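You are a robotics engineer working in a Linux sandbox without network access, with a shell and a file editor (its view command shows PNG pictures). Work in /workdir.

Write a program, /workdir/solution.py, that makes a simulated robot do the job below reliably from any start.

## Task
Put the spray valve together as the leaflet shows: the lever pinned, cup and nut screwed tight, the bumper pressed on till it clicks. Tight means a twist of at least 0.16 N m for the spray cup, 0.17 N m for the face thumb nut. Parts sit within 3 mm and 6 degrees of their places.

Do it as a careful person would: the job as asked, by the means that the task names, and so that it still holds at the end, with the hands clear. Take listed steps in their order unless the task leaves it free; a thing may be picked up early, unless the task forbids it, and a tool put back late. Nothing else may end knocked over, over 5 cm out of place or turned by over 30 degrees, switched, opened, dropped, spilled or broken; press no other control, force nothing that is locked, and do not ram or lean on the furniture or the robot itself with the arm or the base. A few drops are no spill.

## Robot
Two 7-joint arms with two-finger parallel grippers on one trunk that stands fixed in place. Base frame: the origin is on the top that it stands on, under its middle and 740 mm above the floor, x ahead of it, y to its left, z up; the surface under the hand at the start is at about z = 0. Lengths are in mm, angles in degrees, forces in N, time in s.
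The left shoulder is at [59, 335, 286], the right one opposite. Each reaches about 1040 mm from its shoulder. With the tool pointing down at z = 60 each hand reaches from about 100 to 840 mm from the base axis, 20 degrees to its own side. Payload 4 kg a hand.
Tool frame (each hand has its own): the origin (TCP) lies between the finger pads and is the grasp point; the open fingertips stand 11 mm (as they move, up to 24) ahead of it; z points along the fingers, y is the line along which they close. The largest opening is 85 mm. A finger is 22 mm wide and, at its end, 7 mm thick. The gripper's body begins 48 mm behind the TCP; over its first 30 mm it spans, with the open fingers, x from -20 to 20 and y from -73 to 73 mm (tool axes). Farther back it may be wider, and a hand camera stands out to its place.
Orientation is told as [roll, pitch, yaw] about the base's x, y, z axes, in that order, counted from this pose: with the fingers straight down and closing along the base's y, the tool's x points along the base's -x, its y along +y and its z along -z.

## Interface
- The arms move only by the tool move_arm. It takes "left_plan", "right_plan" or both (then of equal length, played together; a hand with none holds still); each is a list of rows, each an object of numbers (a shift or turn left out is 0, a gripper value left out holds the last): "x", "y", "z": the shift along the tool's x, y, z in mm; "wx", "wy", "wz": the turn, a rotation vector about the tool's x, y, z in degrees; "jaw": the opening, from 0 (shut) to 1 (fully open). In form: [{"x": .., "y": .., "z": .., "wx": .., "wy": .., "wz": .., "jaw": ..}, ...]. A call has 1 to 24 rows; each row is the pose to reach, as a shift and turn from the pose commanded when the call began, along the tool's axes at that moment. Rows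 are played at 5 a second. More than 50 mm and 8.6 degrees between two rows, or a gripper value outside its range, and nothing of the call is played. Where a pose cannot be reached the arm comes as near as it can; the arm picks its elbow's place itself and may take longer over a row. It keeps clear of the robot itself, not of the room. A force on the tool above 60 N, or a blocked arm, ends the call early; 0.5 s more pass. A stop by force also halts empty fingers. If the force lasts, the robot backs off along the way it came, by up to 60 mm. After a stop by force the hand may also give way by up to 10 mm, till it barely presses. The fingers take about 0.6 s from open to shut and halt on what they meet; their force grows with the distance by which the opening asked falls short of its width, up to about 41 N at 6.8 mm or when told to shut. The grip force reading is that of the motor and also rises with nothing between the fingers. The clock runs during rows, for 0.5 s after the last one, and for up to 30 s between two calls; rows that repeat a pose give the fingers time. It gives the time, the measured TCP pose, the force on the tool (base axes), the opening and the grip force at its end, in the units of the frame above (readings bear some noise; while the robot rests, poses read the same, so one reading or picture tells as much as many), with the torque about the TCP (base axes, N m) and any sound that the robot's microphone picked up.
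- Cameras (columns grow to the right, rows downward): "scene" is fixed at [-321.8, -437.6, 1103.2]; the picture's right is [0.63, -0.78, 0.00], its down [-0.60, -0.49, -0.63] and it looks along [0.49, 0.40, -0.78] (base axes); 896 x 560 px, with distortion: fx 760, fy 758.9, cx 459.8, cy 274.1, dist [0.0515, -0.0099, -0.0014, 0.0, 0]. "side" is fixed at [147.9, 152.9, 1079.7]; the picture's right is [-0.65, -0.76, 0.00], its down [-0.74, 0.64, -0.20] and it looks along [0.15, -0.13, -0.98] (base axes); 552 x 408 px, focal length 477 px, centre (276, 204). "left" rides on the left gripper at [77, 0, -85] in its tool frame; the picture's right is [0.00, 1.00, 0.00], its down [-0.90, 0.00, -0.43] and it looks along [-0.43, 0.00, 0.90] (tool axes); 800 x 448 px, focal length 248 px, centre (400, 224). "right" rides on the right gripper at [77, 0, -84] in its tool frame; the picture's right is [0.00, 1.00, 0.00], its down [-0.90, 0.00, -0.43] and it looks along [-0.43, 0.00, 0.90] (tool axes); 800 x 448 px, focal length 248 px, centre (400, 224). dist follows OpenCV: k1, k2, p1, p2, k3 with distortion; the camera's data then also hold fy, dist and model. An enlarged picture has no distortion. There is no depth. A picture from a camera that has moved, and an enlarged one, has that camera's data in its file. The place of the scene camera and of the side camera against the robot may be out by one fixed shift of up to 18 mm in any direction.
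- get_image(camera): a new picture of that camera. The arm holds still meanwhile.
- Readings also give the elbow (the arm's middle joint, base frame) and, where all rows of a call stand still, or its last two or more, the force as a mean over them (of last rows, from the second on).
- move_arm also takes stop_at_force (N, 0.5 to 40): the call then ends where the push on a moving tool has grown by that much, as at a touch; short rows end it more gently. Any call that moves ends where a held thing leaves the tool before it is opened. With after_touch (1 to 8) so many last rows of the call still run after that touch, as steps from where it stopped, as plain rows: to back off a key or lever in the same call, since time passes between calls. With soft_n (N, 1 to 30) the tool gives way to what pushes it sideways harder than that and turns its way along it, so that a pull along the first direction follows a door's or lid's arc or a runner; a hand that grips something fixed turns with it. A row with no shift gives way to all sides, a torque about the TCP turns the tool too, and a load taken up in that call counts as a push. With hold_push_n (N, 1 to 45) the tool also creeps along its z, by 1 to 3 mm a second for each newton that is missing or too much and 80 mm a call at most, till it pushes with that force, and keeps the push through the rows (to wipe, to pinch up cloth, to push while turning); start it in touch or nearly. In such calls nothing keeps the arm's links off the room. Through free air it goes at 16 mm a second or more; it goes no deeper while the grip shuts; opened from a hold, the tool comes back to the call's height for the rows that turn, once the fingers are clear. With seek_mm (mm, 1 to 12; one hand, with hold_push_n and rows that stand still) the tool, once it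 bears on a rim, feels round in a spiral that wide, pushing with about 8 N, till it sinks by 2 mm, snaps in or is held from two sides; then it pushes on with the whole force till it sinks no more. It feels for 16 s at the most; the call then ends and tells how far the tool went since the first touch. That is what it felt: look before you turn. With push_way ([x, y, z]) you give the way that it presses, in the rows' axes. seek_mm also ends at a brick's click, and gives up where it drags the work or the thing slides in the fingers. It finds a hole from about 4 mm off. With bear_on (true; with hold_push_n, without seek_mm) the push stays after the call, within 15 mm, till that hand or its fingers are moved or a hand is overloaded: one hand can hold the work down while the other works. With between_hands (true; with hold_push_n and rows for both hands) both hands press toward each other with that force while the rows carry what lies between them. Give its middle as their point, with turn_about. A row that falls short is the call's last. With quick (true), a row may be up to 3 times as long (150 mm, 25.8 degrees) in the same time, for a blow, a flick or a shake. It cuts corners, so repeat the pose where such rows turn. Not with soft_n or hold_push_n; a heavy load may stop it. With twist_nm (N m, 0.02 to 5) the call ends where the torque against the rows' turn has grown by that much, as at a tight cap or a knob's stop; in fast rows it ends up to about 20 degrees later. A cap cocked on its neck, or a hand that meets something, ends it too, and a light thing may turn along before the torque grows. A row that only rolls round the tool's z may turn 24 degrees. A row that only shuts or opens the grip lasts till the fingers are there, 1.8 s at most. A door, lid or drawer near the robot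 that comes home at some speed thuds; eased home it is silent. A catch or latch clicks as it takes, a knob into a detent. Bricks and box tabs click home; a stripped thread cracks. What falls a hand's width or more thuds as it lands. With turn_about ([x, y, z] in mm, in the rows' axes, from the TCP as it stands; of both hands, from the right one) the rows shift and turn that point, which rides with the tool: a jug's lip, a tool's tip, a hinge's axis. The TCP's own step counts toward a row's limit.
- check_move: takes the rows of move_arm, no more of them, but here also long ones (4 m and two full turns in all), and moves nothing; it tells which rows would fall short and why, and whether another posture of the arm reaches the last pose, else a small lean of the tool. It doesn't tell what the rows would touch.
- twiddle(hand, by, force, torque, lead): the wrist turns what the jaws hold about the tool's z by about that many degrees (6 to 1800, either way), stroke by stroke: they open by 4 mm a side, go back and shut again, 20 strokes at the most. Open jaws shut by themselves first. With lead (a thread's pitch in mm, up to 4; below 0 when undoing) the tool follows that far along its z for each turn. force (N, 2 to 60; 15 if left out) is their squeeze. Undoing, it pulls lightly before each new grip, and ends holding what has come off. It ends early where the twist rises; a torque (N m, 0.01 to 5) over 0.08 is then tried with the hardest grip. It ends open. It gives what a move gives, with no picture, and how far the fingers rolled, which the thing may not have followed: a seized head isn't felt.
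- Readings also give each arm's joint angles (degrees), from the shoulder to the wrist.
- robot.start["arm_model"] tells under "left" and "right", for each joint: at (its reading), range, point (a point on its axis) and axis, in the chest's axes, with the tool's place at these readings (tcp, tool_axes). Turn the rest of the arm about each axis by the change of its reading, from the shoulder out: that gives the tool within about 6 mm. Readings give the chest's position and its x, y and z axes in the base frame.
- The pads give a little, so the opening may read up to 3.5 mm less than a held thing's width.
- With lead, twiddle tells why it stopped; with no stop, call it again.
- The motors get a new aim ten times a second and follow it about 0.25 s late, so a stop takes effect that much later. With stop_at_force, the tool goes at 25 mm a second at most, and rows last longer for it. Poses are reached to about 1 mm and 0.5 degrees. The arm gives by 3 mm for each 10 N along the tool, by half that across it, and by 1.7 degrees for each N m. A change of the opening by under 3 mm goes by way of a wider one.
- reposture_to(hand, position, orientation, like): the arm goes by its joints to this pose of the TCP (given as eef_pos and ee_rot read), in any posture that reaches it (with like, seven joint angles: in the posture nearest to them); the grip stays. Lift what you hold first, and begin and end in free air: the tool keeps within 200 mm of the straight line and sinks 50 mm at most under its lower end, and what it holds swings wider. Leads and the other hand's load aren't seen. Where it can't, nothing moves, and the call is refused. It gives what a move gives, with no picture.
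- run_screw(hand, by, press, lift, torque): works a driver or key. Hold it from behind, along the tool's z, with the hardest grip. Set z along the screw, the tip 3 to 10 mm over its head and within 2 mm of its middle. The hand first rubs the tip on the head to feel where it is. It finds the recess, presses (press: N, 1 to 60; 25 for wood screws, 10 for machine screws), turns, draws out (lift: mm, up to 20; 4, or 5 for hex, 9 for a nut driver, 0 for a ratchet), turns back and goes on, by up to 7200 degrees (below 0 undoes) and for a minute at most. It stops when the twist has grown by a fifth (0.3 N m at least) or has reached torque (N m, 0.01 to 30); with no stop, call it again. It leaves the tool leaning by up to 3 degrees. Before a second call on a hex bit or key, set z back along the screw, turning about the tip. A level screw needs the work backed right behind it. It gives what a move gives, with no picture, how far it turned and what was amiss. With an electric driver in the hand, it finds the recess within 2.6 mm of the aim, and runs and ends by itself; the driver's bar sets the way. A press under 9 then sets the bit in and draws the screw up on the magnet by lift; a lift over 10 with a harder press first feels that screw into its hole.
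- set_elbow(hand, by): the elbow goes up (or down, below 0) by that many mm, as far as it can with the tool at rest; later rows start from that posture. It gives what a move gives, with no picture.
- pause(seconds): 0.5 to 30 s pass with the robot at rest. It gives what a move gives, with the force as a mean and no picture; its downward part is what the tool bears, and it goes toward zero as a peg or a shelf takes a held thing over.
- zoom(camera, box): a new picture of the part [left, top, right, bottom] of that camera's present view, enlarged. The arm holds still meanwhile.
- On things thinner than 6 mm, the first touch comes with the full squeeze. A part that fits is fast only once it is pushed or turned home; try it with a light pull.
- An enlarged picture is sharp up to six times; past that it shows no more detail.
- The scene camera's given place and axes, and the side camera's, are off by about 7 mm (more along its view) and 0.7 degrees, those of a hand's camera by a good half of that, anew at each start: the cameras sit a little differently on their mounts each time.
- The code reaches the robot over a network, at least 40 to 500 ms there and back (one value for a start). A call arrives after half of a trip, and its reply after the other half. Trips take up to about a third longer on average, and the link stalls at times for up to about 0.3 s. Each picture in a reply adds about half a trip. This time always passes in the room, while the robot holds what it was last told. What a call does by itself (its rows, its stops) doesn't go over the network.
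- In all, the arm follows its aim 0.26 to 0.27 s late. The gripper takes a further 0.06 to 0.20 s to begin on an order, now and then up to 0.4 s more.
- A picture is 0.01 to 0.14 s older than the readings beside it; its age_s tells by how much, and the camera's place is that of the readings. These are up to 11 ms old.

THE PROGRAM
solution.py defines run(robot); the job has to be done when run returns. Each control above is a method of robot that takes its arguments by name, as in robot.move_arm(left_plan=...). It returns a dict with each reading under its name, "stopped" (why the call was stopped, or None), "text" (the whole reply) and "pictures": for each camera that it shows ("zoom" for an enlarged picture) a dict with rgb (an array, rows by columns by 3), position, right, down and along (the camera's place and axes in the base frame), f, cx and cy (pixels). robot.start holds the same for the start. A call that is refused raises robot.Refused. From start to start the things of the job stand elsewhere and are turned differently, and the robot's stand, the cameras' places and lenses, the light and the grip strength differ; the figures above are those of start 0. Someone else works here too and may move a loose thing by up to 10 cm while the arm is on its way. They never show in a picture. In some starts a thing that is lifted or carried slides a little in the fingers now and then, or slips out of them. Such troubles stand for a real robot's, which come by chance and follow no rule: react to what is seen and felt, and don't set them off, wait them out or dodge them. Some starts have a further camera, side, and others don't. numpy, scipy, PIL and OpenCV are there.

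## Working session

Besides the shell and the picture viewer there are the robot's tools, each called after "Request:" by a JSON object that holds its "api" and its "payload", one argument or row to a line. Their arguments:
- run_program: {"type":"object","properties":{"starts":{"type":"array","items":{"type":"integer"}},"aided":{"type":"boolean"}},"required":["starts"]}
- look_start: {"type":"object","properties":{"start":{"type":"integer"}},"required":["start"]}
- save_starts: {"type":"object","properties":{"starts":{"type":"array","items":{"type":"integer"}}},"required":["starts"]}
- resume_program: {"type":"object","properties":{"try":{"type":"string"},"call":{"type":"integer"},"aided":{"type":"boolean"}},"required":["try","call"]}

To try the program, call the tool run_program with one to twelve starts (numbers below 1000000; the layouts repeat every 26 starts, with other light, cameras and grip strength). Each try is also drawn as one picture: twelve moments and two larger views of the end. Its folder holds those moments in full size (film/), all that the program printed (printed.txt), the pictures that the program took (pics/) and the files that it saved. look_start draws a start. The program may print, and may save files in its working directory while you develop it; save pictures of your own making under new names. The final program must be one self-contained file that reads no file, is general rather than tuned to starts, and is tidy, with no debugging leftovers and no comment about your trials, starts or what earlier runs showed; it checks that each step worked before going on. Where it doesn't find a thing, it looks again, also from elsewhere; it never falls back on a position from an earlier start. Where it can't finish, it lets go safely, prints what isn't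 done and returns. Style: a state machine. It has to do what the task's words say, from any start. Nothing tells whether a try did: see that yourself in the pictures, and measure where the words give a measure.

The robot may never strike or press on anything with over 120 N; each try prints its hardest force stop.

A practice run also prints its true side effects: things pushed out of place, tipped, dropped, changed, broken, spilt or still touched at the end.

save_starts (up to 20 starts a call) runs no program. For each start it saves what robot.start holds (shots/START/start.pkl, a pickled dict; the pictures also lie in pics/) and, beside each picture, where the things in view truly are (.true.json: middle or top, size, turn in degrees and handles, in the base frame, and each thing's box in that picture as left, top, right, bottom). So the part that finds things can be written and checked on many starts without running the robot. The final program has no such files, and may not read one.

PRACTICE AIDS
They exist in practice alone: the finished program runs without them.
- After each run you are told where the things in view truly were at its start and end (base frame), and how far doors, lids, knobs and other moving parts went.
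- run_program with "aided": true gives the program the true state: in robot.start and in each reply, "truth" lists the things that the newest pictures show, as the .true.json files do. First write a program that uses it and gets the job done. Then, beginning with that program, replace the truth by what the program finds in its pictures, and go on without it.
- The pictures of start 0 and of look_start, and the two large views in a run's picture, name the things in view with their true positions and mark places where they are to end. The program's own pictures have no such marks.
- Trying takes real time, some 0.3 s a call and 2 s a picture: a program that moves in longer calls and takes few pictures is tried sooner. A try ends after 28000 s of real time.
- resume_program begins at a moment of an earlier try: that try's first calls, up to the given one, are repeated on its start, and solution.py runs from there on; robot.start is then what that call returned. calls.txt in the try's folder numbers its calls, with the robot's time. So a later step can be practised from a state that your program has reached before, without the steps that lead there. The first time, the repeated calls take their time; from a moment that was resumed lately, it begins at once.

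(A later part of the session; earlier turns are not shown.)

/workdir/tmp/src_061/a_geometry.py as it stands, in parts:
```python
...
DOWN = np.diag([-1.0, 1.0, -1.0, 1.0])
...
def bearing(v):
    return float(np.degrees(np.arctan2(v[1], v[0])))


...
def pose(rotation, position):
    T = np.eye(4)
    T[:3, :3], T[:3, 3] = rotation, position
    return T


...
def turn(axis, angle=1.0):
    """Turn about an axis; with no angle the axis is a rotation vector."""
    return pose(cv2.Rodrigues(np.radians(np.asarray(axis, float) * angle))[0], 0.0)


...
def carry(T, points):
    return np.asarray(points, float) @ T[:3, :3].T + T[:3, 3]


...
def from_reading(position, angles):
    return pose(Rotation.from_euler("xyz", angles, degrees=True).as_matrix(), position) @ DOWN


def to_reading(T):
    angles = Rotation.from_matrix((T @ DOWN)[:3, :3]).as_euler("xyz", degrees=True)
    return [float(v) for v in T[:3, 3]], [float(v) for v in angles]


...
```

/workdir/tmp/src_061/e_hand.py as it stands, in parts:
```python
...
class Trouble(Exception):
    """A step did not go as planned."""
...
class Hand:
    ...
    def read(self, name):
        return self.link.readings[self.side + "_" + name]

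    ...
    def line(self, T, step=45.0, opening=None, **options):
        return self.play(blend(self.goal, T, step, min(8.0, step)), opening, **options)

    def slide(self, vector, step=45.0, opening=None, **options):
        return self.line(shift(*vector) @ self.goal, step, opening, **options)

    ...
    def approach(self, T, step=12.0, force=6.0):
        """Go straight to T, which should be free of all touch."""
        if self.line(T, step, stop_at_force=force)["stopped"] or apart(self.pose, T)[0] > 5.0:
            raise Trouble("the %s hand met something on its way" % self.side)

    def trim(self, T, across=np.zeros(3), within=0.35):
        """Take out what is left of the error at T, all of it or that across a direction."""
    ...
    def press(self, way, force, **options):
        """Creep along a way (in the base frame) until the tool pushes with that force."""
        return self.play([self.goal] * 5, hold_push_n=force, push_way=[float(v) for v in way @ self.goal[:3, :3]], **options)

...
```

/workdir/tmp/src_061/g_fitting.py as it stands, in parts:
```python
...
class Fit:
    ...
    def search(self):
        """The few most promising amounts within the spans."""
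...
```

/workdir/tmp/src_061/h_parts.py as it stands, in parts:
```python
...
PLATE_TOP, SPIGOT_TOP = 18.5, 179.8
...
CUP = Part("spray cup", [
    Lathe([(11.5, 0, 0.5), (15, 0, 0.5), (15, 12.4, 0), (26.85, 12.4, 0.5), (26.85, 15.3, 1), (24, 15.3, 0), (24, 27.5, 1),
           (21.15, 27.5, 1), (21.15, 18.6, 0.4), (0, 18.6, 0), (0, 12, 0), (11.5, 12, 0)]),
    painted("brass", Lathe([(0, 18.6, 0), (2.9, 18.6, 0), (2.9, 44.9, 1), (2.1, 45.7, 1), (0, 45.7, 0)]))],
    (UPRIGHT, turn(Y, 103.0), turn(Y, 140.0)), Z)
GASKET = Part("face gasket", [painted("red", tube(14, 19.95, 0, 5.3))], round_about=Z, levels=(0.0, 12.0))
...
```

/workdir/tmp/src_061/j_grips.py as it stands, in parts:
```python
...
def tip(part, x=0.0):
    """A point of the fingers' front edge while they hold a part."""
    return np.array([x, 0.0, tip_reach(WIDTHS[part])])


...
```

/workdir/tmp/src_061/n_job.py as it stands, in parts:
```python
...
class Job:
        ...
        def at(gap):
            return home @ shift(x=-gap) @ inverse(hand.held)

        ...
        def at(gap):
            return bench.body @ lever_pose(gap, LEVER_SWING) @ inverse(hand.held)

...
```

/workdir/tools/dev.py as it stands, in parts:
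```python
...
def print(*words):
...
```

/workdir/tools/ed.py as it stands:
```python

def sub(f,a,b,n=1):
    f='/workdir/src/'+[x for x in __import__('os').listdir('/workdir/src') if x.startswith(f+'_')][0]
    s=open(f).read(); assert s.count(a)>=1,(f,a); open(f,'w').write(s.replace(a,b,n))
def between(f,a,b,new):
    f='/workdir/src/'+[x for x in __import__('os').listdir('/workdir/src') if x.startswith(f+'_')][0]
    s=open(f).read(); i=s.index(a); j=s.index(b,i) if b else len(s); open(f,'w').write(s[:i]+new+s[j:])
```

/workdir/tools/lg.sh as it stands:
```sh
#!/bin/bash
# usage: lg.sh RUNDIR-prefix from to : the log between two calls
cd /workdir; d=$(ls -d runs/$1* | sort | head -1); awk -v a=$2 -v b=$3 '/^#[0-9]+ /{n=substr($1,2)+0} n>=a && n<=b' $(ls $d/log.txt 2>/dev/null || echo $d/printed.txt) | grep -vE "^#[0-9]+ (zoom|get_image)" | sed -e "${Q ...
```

```bash
cd /workdir; W=130 tools/lg.sh 061_start56 172 212; echo ...;  W=130 tools/lg.sh 061_start56 255 272
```

```text
#172 mv l1  p=[337.2,62.1,176.8] r=[0,-20,-90] F=[-0.7,0.5,0.8] w=15.4 t=292
#173 mv l1  p=[337.9,61.2,177.7] r=[0,-20,-90] F=[-0.1,-0.1,0.2] w=15.4 t=292
#174 mv l23 sf3.0 p=[337.9,69.7,177.7] r=[0,-20,-89] F=[-0.6,0.3,0.1] w=15.4 t=295 STOP: row 10 force
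#175 mv l15 sf3.0 p=[337.6,70.6,177.6] r=[0,-20,-90] F=[-0.2,-0.9,0.6] w=15.4 t=296 STOP: row 4 force
#176 mv l2 sf6.0 p=[337.8,60.9,177.1] r=[0,-20,-90] F=[0.5,0.3,-0.2] w=15.4 t=298
#177 mv l1  p=[336.9,61.6,176.2] r=[0,-20,-90] F=[0.5,-0.1,-0.4] w=15.4 t=298
#178 mv l1  p=[335.5,61.8,177.1] r=[0,-20,-90] F=[1.0,-1.1,0.2] w=15.4 t=299
#179 mv l1  p=[337.1,61.4,178.1] r=[0,-20,-90] F=[0.2,-0.6,-0.5] w=15.4 t=300
#180 mv l1  p=[336.2,62.3,177.9] r=[0,-20,-90] F=[0,-0.2,-0.6] w=15.4 t=301
#181 mv l22 sf3.0 p=[336.7,73.2,177.4] r=[0,-20,-90] F=[0.4,0.2,0.8] w=15.4 t=304 STOP: row 13 force
#182 mv l12 sf3.0 p=[337.1,78.4,177.5] r=[0,-20,-90] F=[-0.9,0.4,1.0] w=15.4 t=306 STOP: row 9 force
#183 mv l6 sf3.0 p=[337.2,78.4,177.4] r=[0,-20,-90] F=[-0.4,-0.3,0.8] w=15.4 t=307 STOP: row 2 force
#184 mv l3 sf6.0 p=[337.6,61.5,177.0] r=[0,-20,-90] F=[0.7,-0.3,-0.3] w=15.4 t=308
#185 mv l1  p=[337.7,61.8,177.1] r=[0,-20,-90] F=[0.5,-1.0,0] w=15.4 t=309
#186 mv l1  p=[336.8,61.0,178.2] r=[0,-20,-90] F=[-0.4,0.5,-0.3] w=15.4 t=310
#187 mv l1  p=[337.0,61.0,179.0] r=[0,-20,-90] F=[-1.0,-0.1,-0.3] w=15.4 t=311
#188 mv l1  p=[337.0,61.2,178.0] r=[0,-20,-90] F=[0.3,0.1,0.8] w=15.4 t=312
#189 mv l24 sf3.0 p=[336.5,64.4,179.2] r=[0,-20,-90] F=[-0.2,-0.6,-0.4] w=15.4 t=314 STOP: row 6 force
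#190 mv l20 sf3.0 p=[337.4,64.8,179.3] r=[0,-20,-90] F=[-0.6,-0.4,-0.3] w=15.4 t=315 STOP: row 3 force
#191 mv l1 sf6.0 p=[337.8,61.3,179.6] r=[0,-20,-90] F=[0.3,-0.7,-0.8] w=15.4 t=316
#192 mv l1  p=[337.7,61.4,177.1] r=[0,-19,-90] F=[0.4,0.1,-0.5] w=15.4 t=316
#193 mv l1  p=[339.4,61.6,178.3] r=[0,-19,-90] F=[0,-0.6,-0.1] w=15.4 t=317
#194 mv l1  p=[337.6,61.8,178.3] r=[0,-19,-90] F=[-0.4,0.1,-0.7] w=15.4 t=318
#195 mv l1  p=[338.6,60.7,179.3] r=[0,-19,-90] F=[-0.2,-0.5,-0.8] w=15.4 t=319
#196 mv l24 sf3.0 p=[339.2,64.4,179.1] r=[0,-19,-90] F=[0.1,-0.3,-0.3] w=15.4 t=320 STOP: row 6 force
#197 mv l20 sf3.0 p=[339.2,64.4,179.8] r=[0,-19,-90] F=[-0.3,-1.1,-0.5] w=15.4 t=322 STOP: row 3 force
#198 mv l1 sf6.0 p=[339.1,62.4,179.8] r=[0,-19,-90] F=[0.1,0.9,-0.5] w=15.4 t=322
#199 mv l1  p=[338.0,62.2,177.4] r=[0,-20,-90] F=[0.3,-0.3,0.1] w=15.4 t=323
#200 mv l1  p=[338.2,62.0,177.5] r=[0,-20,-90] F=[-0.2,0.2,-0.1] w=15.4 t=324
#201 mv l1  p=[339.9,61.6,177.6] r=[0,-20,-90] F=[-0.4,0,0.3] w=15.4 t=325
#202 mv l1  p=[338.6,61.1,177.3] r=[0,-20,-90] F=[-0.9,0.2,-0.6] w=15.4 t=326
#203 mv l24 sf3.0 p=[338.1,70.3,177.3] r=[0,-20,-90] F=[-2.4,0.5,0.6] w=15.4 t=328 STOP: row 11 force
#204 mv l14 sf3.0 p=[337.9,77.2,177.4] r=[0,-20,-90] F=[-1.3,0,1.0] w=15.4 t=331 STOP: row 10 force
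#205 mv l8 sf3.0 p=[337.8,78.4,177.6] r=[0,-20,-90] F=[-2.2,0.2,1.6] w=15.4 t=332 STOP: row 4 force
#206 mv l6 sf3.0 p=[337.7,78.7,177.6] r=[0,-20,-90] F=[-1.0,0.2,0.4] w=15.4 t=334 STOP: row 4 force
#207 mv l3 sf6.0 p=[338.2,60.8,176.9] r=[0,-20,-90] F=[-0.2,-0.8,0.3] w=15.4 t=335
#208 mv l1  p=[336.6,61.4,175.6] r=[0,-20,-90] F=[-0.3,-0.5,-0.5] w=15.4 t=336
#209 mv l1  p=[338.4,61.1,176.9] r=[0,-20,-90] F=[0.4,0.1,0] w=15.4 t=336
#210 mv l24 sf3.0 p=[338.6,66.0,176.9] r=[0,-20,-90] F=[-3.1,0.3,0.4] w=15.4 t=338 STOP: row 7 force
#211 mv l19 sf3.0 p=[338.5,67.0,177.4] r=[0,-20,-90] F=[-3.4,-0.3,0.8] w=15.4 t=340 STOP: row 4 force
#212 mv l1 sf6.0 p=[340.7,60.2,177.2] r=[0,-20,-90] F=[0.4,-0.6,-0.1] w=15.4 t=341
...
#255 mv l1  p=[337.5,61.6,175.2] r=[0,-20,-90] F=[-0.4,0.3,-0.6] w=15.4 t=387
#256 mv l1  p=[337.3,61.4,175.9] r=[0,-20,-90] F=[-0.3,-0.1,-0.1] w=15.4 t=388
#257 mv l23 sf3.0 p=[337.2,67.9,177.0] r=[0,-20,-90] F=[-0.5,0.2,0.9] w=15.4 t=390 STOP: row 9 force
#258 mv l17 sf3.0 p=[337.2,68.8,176.8] r=[0,-20,-90] F=[0.1,-0.3,-0.2] w=15.4 t=392 STOP: row 4 force
#259 mv l2 sf6.0 p=[336.7,61.0,176.8] r=[0,-20,-90] F=[-0.6,-0.4,-0.3] w=15.4 t=393
In pin_lever: the pivot pin does not go into its hole
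STATE recover pivot pin call=259 t=393 real=824 
#260 mv l1 sf8.0 p=[337.0,57.4,176.5] r=[0,-20,-90] F=[-0.2,0.2,-0.1] w=15.4 t=393
#261 mv l2 sf8.0 p=[337.3,57.2,215.0] r=[0,-20,-91] F=[0,0.3,0] w=15.4 t=396
#262 mv l4 sf8.0 p=[336.5,56.4,284.5] r=[0,-20,-91] F=[0.6,0.1,0.2] w=15.4 t=399
#263 mv r3 sf8.0 p=[464.9,80.6,130.3] r=[90,25,-1] F=[0.2,0.5,0.3] w=9.9 t=401
#264 rp l  p=[360.0,489.9,375.7] r=[0,0,-180] F=[0.4,-1.0,-0.8] w=15.4 t=408
#265 reposture_to REFUSED [361,-490,376] [0,0,180] [-96,19,-91,90,19,90,4] it found no way there; nothing moved
#265 rp r  p=[407.8,-159.2,362.2] r=[-17,-78,127] F=[-1.1,0.1,0.1] w=9.9 t=414
#266 rp r  p=[362.0,-486.4,374.1] r=[0,-1,179] F=[-0.1,0.5,0] w=0 t=419 STOP: stopped (right hand): the held thing left the tool
    TEXT: heard: thud
In recover: the squeeze lever has left the fingers
STATE recover pivot pin call=266 t=419 real=863 
#267 mv r2  p=[362.1,-486.4,374.1] r=[0,-1,179] F=[-0.9,0.6,0.7] w=14.1 t=420
STATE survey pivot pin call=267 t=420 real=864 
#268 rp l  p=[299.8,229.9,470.3] r=[0,0,0] F=[0.4,0.2,0.1] w=15.4 t=428
```

```bash
cd /workdir; ls runs | sed 's/_.*//' | uniq | tr '\n' ' '; echo; python - <<'EOF'
import glob,re,collections
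C=collections.defaultdict(list)
for f in sorted(glob.glob('/workdir/runs/0[456]*/log.txt')):
    part=None; seq=[]
    L=open(f).read().split('\n')
    for i,l in enumerate(L):
        if l.startswith('STATE'):
            if seq: C[part].append((f.split('/')[-2],seq))
            seq=[]; part=l.split(' call=')[0].split()[-1]
        if 'seek_mm' in l:
            m=re.search(r'first touch: \[(.*?)\]',L[i+1])
            seq.append([round(float(x)) for x in m[1].split(',')] if m else None)
for p,rows in C.items():
    print(p,len(rows),'single',sum(len(s)==1 for _,s in rows))
    for r,s in rows:
        if len(s)>1 and r!='060_start46': print('   ',r,s)
EOF
```

```text
001 003 004 005 006 007 008 009 010 011 012 013 014 015 016 017 018 019 020 021 022 023 024 025 026 027 028 029 030 031 032 033 034 035 036 037 038 039 040 041 042 043 044 045 046 047 048 049 050 051 052 053 054 055 056 057 058 059 060 061 
pin 1 single 1
cup 24 single 22
    061_start53 [[8, 2, 0], [3, 0, 0], [-1, -4, 0]]
    061_start72 [[4, 0, 0], [-1, -3, 0], [0, -4, 0]]
bumper 14 single 14
cartridge 7 single 1
    044_start3 [[2, 0, -2], [0, -2, 0]]
    044_start3 [[1, -4, -2], [1, 0, 0]]
    044_start9 [[0, 0, 0], [0, 0, 0]]
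    044_start9 [[2, -4, -2], [2, -1, 0]]
    044_start9 [[0, 1, -3], [2, 1, 1]]
    044_start9 [[0, 1, -2], [1, -1, 0]]
strainer 9 single 9
gasket 14 single 6
    049_start1 [[1, 1, 0], [0, -2, 0], [0, 1, 0]]
    049_start1 [[0, -1, 0], [-6, -5, 1], [0, 2, 0]]
    049_start1 [[0, -1, 0], [0, 0, 0], [1, 1, 0]]
    049_start1 [[0, -2, 0], [-1, 0, 0], [-1, 0, 0]]
    049_start1 [[1, 1, 0], [-1, -1, 0], [1, 2, 0]]
    049_start1 [[-9, -3, 2], [7, -6, 0], [-2, -2, 0]]
    049_start1 [[-2, -3, 0], [-1, 0, 0], [1, 0, 0]]
    049_start1 [[-6, 4, 0], [-1, -12, 0], [0, 2, 0]]
restrictor 12 single 4
face 11 single 11
nut 7 single 7
```

```bash
cd /workdir; cat > tmp/e2.py <<'EOF'
exec(open('/workdir/tools/ed.py').read())
between('n','''        hand.way_out = [at(max(mouth, 214.0''','''        raise Trouble("the %s does not go into its place"''','''        def is_in():
            return (hand.pose @ hand.held)[2, 3] < entered or carry(hand.pose, tip(part))[2] < SPIGOT_TOP + 1.0

        hand.way_out = [at(max(mouth, 214.0 * (CUP in self.bench.fitted)) + 45.0)]
        hand.line(at(mouth + 35.0), 15.0)
        for _ in range(3):
            hand.approach(at(mouth + 3.5), 6.0, 3.0)
            hand.trim(at(mouth + 3.5), Z, 0.3)
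            hand.slide((seat - mouth - 5.0) * Z, 1.5, stop_at_force=3.0)
            # The gasket is held too shallowly to feel for the bore with it; it is let go where it touches.
            if part is GASKET or is_in():
                return hand
            hand.press(-Z, 6.0, seek_mm=3.0)
            if is_in():
                return hand
            hand.slide(5.0 * Z, stop_at_force=10.0)
''')
between('a','def to_reading(T):','\n\ndef blend','''def to_reading(T):
    yaw = bearing((T @ DOWN)[:3, 0])
    R = turn(Z, -yaw) @ T @ DOWN
    roll, pitch = np.degrees(np.arctan2([-R[1, 2], -R[2, 0]], [R[1, 1], R[0, 0]]))
    return [float(v) for v in T[:3, 3]], [float(v) for v in (roll, pitch, yaw)]
''')
EOF
python tmp/e2.py; python - <<'EOF'
exec(open('/workdir/src/a_geometry.py').read())
w=0
for R in list(Rotation.random(2000,random_state=1))+[Rotation.from_euler('xyz',[a,s*90,b],degrees=True) for a in (0,33,170) for b in (0,-70,120) for s in (1,-1)]:
    T=pose(R.as_matrix(),[1,2,3])@DOWN
    w=max(w,np.abs(from_reading(*to_reading(T))-T).max())
print(w)
EOF
cat src/a_*.py src/b_*.py src/c_*.py src/d_*.py
```

```text
7.771561172376096e-16
import collections
import contextlib
import copy
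import functools
import itertools

import cv2
import numpy as np
from scipy import ndimage
from scipy.sparse import csgraph
from scipy.spatial.transform import Rotation


# ---------------------------------------------------------------- geometry
# A pose is a 4 x 4 matrix. Lengths are in mm, angles in degrees.

X, Y, Z = np.eye(3)
DOWN = np.diag([-1.0, 1.0, -1.0, 1.0])


def unit(v):
    v = np.asarray(v, float)
    return v / np.maximum(np.linalg.norm(v, axis=-1, keepdims=True), 1e-12)


def norm(v):
    return float(np.linalg.norm(v))


def wrap(angle):
    return (angle + 180.0) % 360.0 - 180.0


def heading(angle):
    return np.array([np.cos(np.radians(angle)), np.sin(np.radians(angle)), 0.0])


def bearing(v):
    return float(np.degrees(np.arctan2(v[1], v[0])))


def angle_between(a, b):
    return float(np.degrees(np.arccos(np.clip(unit(a) @ unit(b), -1.0, 1.0))))


def pose(rotation, position):
    T = np.eye(4)
    T[:3, :3], T[:3, 3] = rotation, position
    return T


def shift(x=0.0, y=0.0, z=0.0):
    return pose(np.eye(3), [x, y, z])


def turn(axis, angle=1.0):
    """Turn about an axis; with no angle the axis is a rotation vector."""
    return pose(cv2.Rodrigues(np.radians(np.asarray(axis, float) * angle))[0], 0.0)


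def turn_vector(T):
    return np.degrees(Rotation.from_matrix(T[:3, :3]).as_rotvec())


def swing(a, b):
    """The least turn that takes direction a to direction b."""
    axis = np.cross(a, b)
    if norm(axis) < 1e-9:
        axis = np.cross(a, X if abs(a[0]) < 0.9 else Y)
    return turn(unit(axis), angle_between(a, b))


def inverse(T):
    return pose(T[:3, :3].T, -T[:3, :3].T @ T[:3, 3])


def carry(T, points):
    return np.asarray(points, float) @ T[:3, :3].T + T[:3, 3]


def placed(T, position):
    return pose(T[:3, :3], position)


def raised(T, height):
    return shift(z=height) @ T


def apart(A, B):
    """Distance and angle between two poses."""
    return norm(A[:3, 3] - B[:3, 3]), norm(turn_vector(inverse(A) @ B))


def mirrored(T):
    """The mirror image of a pose in the plane y = 0."""
    return T * np.outer([1, -1, 1, 1], [1, -1, 1, 1])


def pointing(camera, lean=0.0):
    """The tool pointing down, its camera toward a bearing; lean tips the fingers that way too."""
    return turn(Z, camera + 180.0) @ DOWN @ turn(Y, lean)


def reaching(T, own_point, point):
    """T shifted so that a point of its own frame comes to lie at point."""
    return placed(T, np.asarray(point, float) - T[:3, :3] @ np.asarray(own_point, float))


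def about(frame, T):
    """The motion T, given in the axes of frame, as one in the outer axes."""
    return frame @ T @ inverse(frame)


def from_reading(position, angles):
    return pose(Rotation.from_euler("xyz", angles, degrees=True).as_matrix(), position) @ DOWN


def to_reading(T):
    yaw = bearing((T @ DOWN)[:3, 0])
    R = turn(Z, -yaw) @ T @ DOWN
    roll, pitch = np.degrees(np.arctan2([-R[1, 2], -R[2, 0]], [R[1, 1], R[0, 0]]))
    return [float(v) for v in T[:3, 3]], [float(v) for v in (roll, pitch, yaw)]


def blend(A, B, step=45.0, turn_step=8.0):
    """Poses on the straight way from A (left out) to B."""
    vector = turn_vector(inverse(A) @ B)
    count = np.ceil(max(norm(B[:3, 3] - A[:3, 3]) / step, norm(vector) / turn_step, 1.0) - 1e-6)
    return [placed(A @ turn(vector, s), A[:3, 3] + s * (B[:3, 3] - A[:3, 3])) for s in np.arange(1, count + 1) / count]


# -------------------------------------------------------------- kinematics

class Linkage:
    """One arm as a ball joint, an elbow and a ball joint: near enough to plan with."""

    def __init__(self, model, chest, side):
        points = np.array(model["point"], float) + chest
        self.shoulder = np.array([points[0, 0], points[0, 1], points[1, 2]])
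        self.upper = norm(points[3] - points[1])
        self.fore = norm(points[5] - points[3])
        self.hand = norm(np.array(model["tcp"]) + chest - points[5])
        self.limits = np.array(model["range"], float)
        self.out = 1.0 if side == "left" else -1.0
        self.signs = np.array([-self.out, 1, self.out, 1, self.out, 1, self.out])
        self.rest = self.solve(placed(turn(Z, 180.0) @ DOWN, self.shoulder + [330.0, 30.0 * self.out, 90.0]), [15.0])[0]

    def forward(self, joints):
        """The tool's pose, the elbow and the wrist."""
        q = np.asarray(joints, float) * self.signs
        A = shift(*self.shoulder) @ turn(Z, q[0]) @ turn(Y, q[1]) @ turn(Z, q[2]) @ shift(z=self.upper)
        B = A @ turn(Y, q[3]) @ shift(z=self.fore)
        T = B @ turn(Z, q[4]) @ turn(Y, q[5]) @ turn(Z, q[6] + 180.0) @ shift(z=self.hand)
        return T, A[:3, 3], B[:3, 3]

    def solve(self, T, swivels):
        """Joints for a tool pose, a row for each angle by which the elbow is swung outward; none out of reach."""
        reach = T[:3, 3] - self.hand * T[:3, 2] - self.shoulder
        length = norm(reach)
        if not abs(self.upper - self.fore) + 1.0 < length < self.upper + self.fore - 1.0:
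            return np.zeros((0, 7))
        along, angles = reach / length, np.radians(-self.out * np.array(swivels, float))[:, None]
        top = unit(Z - along * along[2])
        side = np.cross(along, top)
        up, hinge = np.cos(angles) * top + np.sin(angles) * side, np.sin(angles) * top - np.cos(angles) * side
        foot = (self.upper ** 2 - self.fore ** 2 + length ** 2) / (2 * length)
        height = np.sqrt(self.upper ** 2 - foot ** 2)
        upper = np.stack([height * along - foot * up, self.upper * hinge, foot * along + height * up], 2) / self.upper
        fore = np.stack([-height * along - (length - foot) * up, self.fore * hinge, (length - foot) * along - height * up], 1)
        wrist = fore @ T[:3, :3] * [-1.0, -1.0, 1.0] / self.fore
        bend = np.degrees(np.arctan2(height, foot) + np.arctan2(height, length - foot))
        joints = np.column_stack([*self.euler(upper), np.full(len(up), bend), *self.euler(wrist)]) * self.signs
        behind = upper[:, :2, 2] @ reach[:2] < 0
        return wrap(np.where(behind[:, None], joints * [1, -1, 1, 1, 1, 1, 1] + [180, 0, 180, 0, 0, 0, 0], joints))

    @staticmethod
    def euler(R):
        return np.degrees([np.arctan2(R[:, 1, 2], R[:, 0, 2]), np.arccos(np.clip(R[:, 2, 2], -1, 1)),
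                           np.arctan2(R[:, 2, 1], -R[:, 2, 0])])

    def margin(self, joints):
        """Degrees to the nearest end of a joint's range, or to a straight wrist or elbow."""
        straight = np.abs(joints[..., [3, 5]]) - [14.0, 10.0]
        return np.concatenate([joints - self.limits[:, 0], self.limits[:, 1] - joints, straight], -1).min(-1)

    def posture(self, T, start):
        """The handiest posture for a tool pose, elbow up and a little out, coming from start; None out of reach."""
        swivels = np.array([15, 0, 30, 45, -15, 60])
        choices = self.solve(T, swivels)
        if not len(choices):
            return None
        efforts = np.abs(choices - start).max(1) + 0.2 * np.linalg.norm(choices - start, axis=1)
        margins = self.margin(choices)
        return choices[np.argmin(efforts + 7.0 * np.maximum(20.0 - margins, 0.0) + 400.0 * (margins < 3.0) + 0.6 * np.abs(swivels - 15))]

    def sweep(self, A, start, B, goal):
        """The tool's poses and the joints from A to B while the joints go straight from start to goal."""
        count = int(max(np.abs(goal - start).max() / 9.0, np.abs(goal - start)[:4].max() / 2.5)) + 2
        shares = np.linspace(0, 1, count)
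        joints = [start + s * (goal - start) for s in shares]
        poses = [self.forward(q)[0] for q in joints]
        first, last = A[:3, 3] - poses[0][:3, 3], B[:3, 3] - poses[-1][:3, 3]
        return [shift(*(1 - s) * first + s * last) @ P for s, P in zip(shares, poses)], joints

    def balls(self, joints):
        """Points along the upper arm and the forearm."""
        _, elbow, wrist = self.forward(joints)
        return np.vstack([np.linspace(self.shoulder, elbow, 8)[2:], np.linspace(elbow, wrist, 7)])


# ----------------------------------------------------------------- cameras

MOUNT = shift(76.8, 0.0, -84.6) @ turn(Y, -25.5) @ turn(Z, 90.0)
FOCAL, WIDTH, HEIGHT = 248.1, 800, 448


class View:
    """A picture with the pose of its camera (x right, y down, z along)."""

    def __init__(self, picture, correction=np.eye(4)):
        axes = np.array([picture["right"], picture["down"], picture["along"]], float).T
        u, _, vt = np.linalg.svd(axes)
        self.given = pose(u @ vt, picture["position"])
        self.pose = self.given @ correction
        self.rgb = np.ascontiguousarray(picture["rgb"], dtype=np.uint8)
        self.focal = np.array([picture["f"], picture.get("fy", picture["f"])], float)
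        self.centre = np.array([picture["cx"], picture["cy"]], float) - 0.5
        self.distortion = np.zeros(5) if picture.get("dist") is None else np.array(picture["dist"], float)
        self.size = np.array(self.rgb.shape[1::-1])
        self.hand, self.tool, self.opening = None, None, None

    @property
    def eye(self):
        return self.pose[:3, 3]

    def paints(self):
        return paint_maps(self.rgb)

    def window(self, low, high, zoom=1.0):
        """The part of this view between two corners (in pixels), enlarged."""
        low, high = (np.clip(np.round(corner), 0, self.size).astype(int) for corner in (low, high))
        view = copy.copy(self)
        view.__dict__.pop("paints", None)
        view.size = np.round((high - low) * zoom).astype(int)
        view.rgb = cv2.resize(self.rgb[low[1]:high[1], low[0]:high[0]], tuple(view.size), interpolation=cv2.INTER_CUBIC)
        gain = view.size / (high - low)
        view.focal, view.centre = self.focal * gain, (self.centre - low + 0.5) * gain - 0.5
        return view

    def around(self, points, margin):
        """The window that holds some points and a margin in pixels."""
        pixels = np.clip(self.project(points), 0, self.size)
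        return self.window(pixels.min(0) - margin, pixels.max(0) + margin)

    def project(self, points):
        c = (np.asarray(points, float) - self.eye) @ self.pose[:3, :3]
        xy = c[..., :2] / np.maximum(c[..., 2:], 1e-3)
        if self.distortion.any():
            k1, k2, p1, p2, k3 = self.distortion
            x, y = np.moveaxis(np.clip(xy, -1.5, 1.5), -1, 0)
            r = x * x + y * y
            gain = 1 + r * (k1 + r * (k2 + r * k3))
            xy = np.stack([x * gain + 2 * p1 * x * y + p2 * (r + 2 * x * x),
                           y * gain + p1 * (r + 2 * y * y) + 2 * p2 * x * y], -1)
        return xy * self.focal + self.centre

    def rays(self, pixels):
        xy = (np.asarray(pixels, float) - self.centre) / self.focal
        return unit(np.concatenate([xy, np.ones_like(xy[..., :1])], -1) @ self.pose[:3, :3].T)

    def on_level(self, pixels, height):
        rays = self.rays(pixels)
        return self.eye + rays * ((height - self.eye[2]) / np.minimum(rays[..., 2:], -1e-3))

    def contains(self, pixels, border=2.0):
        return np.all((pixels >= border) & (pixels <= self.size - 1 - border), -1)


def sample(image, pixels):
    """The image's values at pixels (an array of any shape by 2)."""
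    flat = np.clip(pixels, -1e4, 1e4).reshape(-1, 2).astype(np.float32)
    count = len(flat)
    grid = np.zeros((-(-max(count, 1) // 1024) * 1024, 2), np.float32)
    grid[:count] = flat
    values = cv2.remap(image, grid.reshape(-1, 1024, 2), None, cv2.INTER_LINEAR, borderMode=cv2.BORDER_REPLICATE)
    return values.reshape(len(grid), -1)[:count].reshape(pixels.shape[:-1] + image.shape[2:])


def mosaic(wide, tiles):
    """One fine view, made of a wide one and enlarged tiles of it; each tile has an exposure of its own."""
    whole = wide.window((130, 0), (670, 345), tiles[0].focal[0] / wide.focal[0])
    for tile in tiles:
        gain = whole.focal / tile.focal
        warp = np.column_stack([np.diag(gain), whole.centre - gain * tile.centre])
        cover = cv2.warpAffine(np.ones(tile.rgb.shape[:2], np.uint8), warp, tuple(whole.size), flags=cv2.INTER_NEAREST) > 0
        fine = cv2.warpAffine(tile.rgb, warp, tuple(whole.size), borderMode=cv2.BORDER_REPLICATE)[cover]
        exposure = np.median((whole.rgb[cover][::7] + 1.0) / (fine[::7] + 1.0), axis=0)
        whole.rgb[cover] = np.clip(fine * exposure + 0.5, 0, 255)
    return whole


# --------------------------------------------------------------- clearance

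FULL_OPENING = 85.0
TRAY_FLOOR = 4.0
TABLE_HALF = 600.0


def tip_reach(opening):
    """How far the fingertips stand ahead of the TCP."""
    return 24.3 - 57.15 + np.sqrt(57.15 ** 2 - (opening / 2 - 5.6) ** 2)


def spaced(corners, spacing):
    corners = np.asarray(corners, float)
    return np.vstack([np.linspace(a, b, int(norm(b - a) / spacing) + 2) for a, b in zip(corners, corners[1:])])


def box_skin(low, high, spacing=9.0):
    axes = [np.linspace(a, b, int((b - a) / spacing) + 2) for a, b in zip(low, high)]
    points = np.stack(np.meshgrid(*axes), -1).reshape(-1, 3)
    return points[np.any((points == low) | (points == high), 1)]


def tube_skin(radius, first, last, spacing=14.0):
    return np.array([radius * heading(a) + z * Z for z in np.arange(first, last, spacing) for a in range(0, 360, 18)])


HAND_BACK = np.vstack([
    box_skin([-30, -42, -100], [30, 42, -66]), tube_skin(40, -170, -95), tube_skin(47, -355, -170, 20.0),
    box_skin([-55, -15, -120], [-32, 15, -84]), box_skin([63, -17, -114], [97, 17, -82]),
    box_skin([32, -46, -166], [78, 46, -138], 14.0)])


@functools.lru_cache(maxsize=64)
def hand_skin(opening):
    """Points on the hand's surface, in the tool frame."""
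    inner, tip = opening / 2, tip_reach(opening)
    spread = opening / FULL_OPENING
    finger = spaced([(inner, tip - 37), (inner, tip), (inner + 8.5, tip), (inner + 8.5, tip - 6),
                     (inner + 13, tip - 10), (inner + 14, tip - 30)], 3.0)
    links = spaced([(inner + 1, tip - 40), (inner + 18, tip - 37), (inner + 33, tip - 49),
                    (63 + 12 * spread, -60 - 22 * spread), (56 + 14 * spread, -72 - 22 * spread), (40, -92)], 5.0)
    palm = spaced([(0, -48), (inner + 1, min(tip - 40, -48))], 6.0)
    half = [(x, y, z) for outline, xs in ((finger, np.linspace(-11, 11, 5)), (links, np.linspace(-16, 16, 5)),
                                          (palm, (-20, 0, 20))) for x in xs for y, z in outline]
    return np.vstack([half, np.array(half) * [1, -1, 1], HAND_BACK])


def solid(T, half, corner=0.0, coat=0.0):
    """A box round a pose as a row of numbers; it is widened by a round corner, and all over by a coat."""
    reach = np.abs(T[:3, :3]) @ np.add(half, [corner, corner, 0.0]) + coat
    return np.concatenate([T[:3, 3] - reach, T[:3, 3] + reach, inverse(T)[:3].ravel(), half, [corner, coat]])


def block(T, low, high):
    return solid(T @ shift(*np.add(low, high) / 2), np.subtract(high, low) / 2)


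def post(T, radius, bottom, top):
    return solid(T @ shift(z=(bottom + top) / 2), [0.0, 0.0, (top - bottom) / 2], radius)


def ball(centre, radius):
    return solid(shift(*centre), np.zeros(3), coat=radius)


def clearance(points, solids, most=30.0):
    """For each set of points, the least distance to the solids, if that is less than most."""
    flat, rows = points.reshape(-1, 3), np.reshape(solids, (-1, 23))
    least = np.full(len(flat), most)
    for row in rows[np.all((rows[:, :3] < flat.max(0) + most) & (rows[:, 3:6] > flat.min(0) - most), 1)]:
        near = np.flatnonzero(np.all((flat > row[:3] - most) & (flat < row[3:6] + most), 1))
        x, y, z = (np.abs(carry(row[6:18].reshape(3, 4), flat[near])) - row[18:21]).T
        aside = np.hypot(np.maximum(x, 0), np.maximum(y, 0)) + np.minimum(np.maximum(x, y), 0) - row[21]
        distance = np.hypot(np.maximum(aside, 0), np.maximum(z, 0)) + np.minimum(np.maximum(aside, z), 0) - row[22]
        least[near] = np.minimum(least[near], distance)
    return least.reshape(points.shape[:-1]).min(-1)


def above_floor(solids):
    """The solids without the table and the trays' floors."""
    return [row for row in solids if row[5] > TRAY_FLOOR + 0.1]


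def tray_solids(T):
    rims = [block(T, [-170, y - 2, 0], [170, y + 2, 14]) for y in (-128, 128)]
    rims += [block(T, [x - 2, -130, 0], [x + 2, 130, 14]) for x in (-168, 168)]
    return rims + [block(T, [-170, -130, 0], [170, 130, TRAY_FLOOR])]


def leaflet_solids(T):
    """T: the middle of the front foot, x pointing into the leaflet. What lies beyond the table's ends is kept clear of, too."""
    beyond = [block(T @ shift(y=side * (TABLE_HALF + gap + 300.0)), [-800, -300, 0], [200, 300, height])
              for side in (1, -1) for gap, height in ((80.0, 120), (200.0, 300))]
    return [block(T @ turn(Y, 30.0), [-3, -213, -10], [50, 213, 312]), block(T, [150, -213, 0], [200, 213, 268]), *beyond]


class Room:
    """What stands about, by name."""

    def __init__(self):
        self.things = {"table": [block(np.eye(4), [-2000, -2000, -500], [2000, 2000, 0])],
                       "trunk": [post(np.eye(4), 58, 0, 125), block(np.eye(4), [-110, -45, 115], [100, 45, 150]),
                                 post(np.eye(4), 32, 0, 1500)],
                       "shoulders": [solid for y in (335, -335) for solid in (post(shift(60, y), 60, 0, 340), ball([60, y, 286], 82))]}

    @contextlib.contextmanager
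    def with_also(self, name, solids):
        """Keep some further space free for a while."""
        self.things[name] = solids
        try:
            yield
        finally:
            del self.things[name]

    def solids(self, without=()):
        return [solid for name, solids in self.things.items() if name not in without for solid in solids]
```

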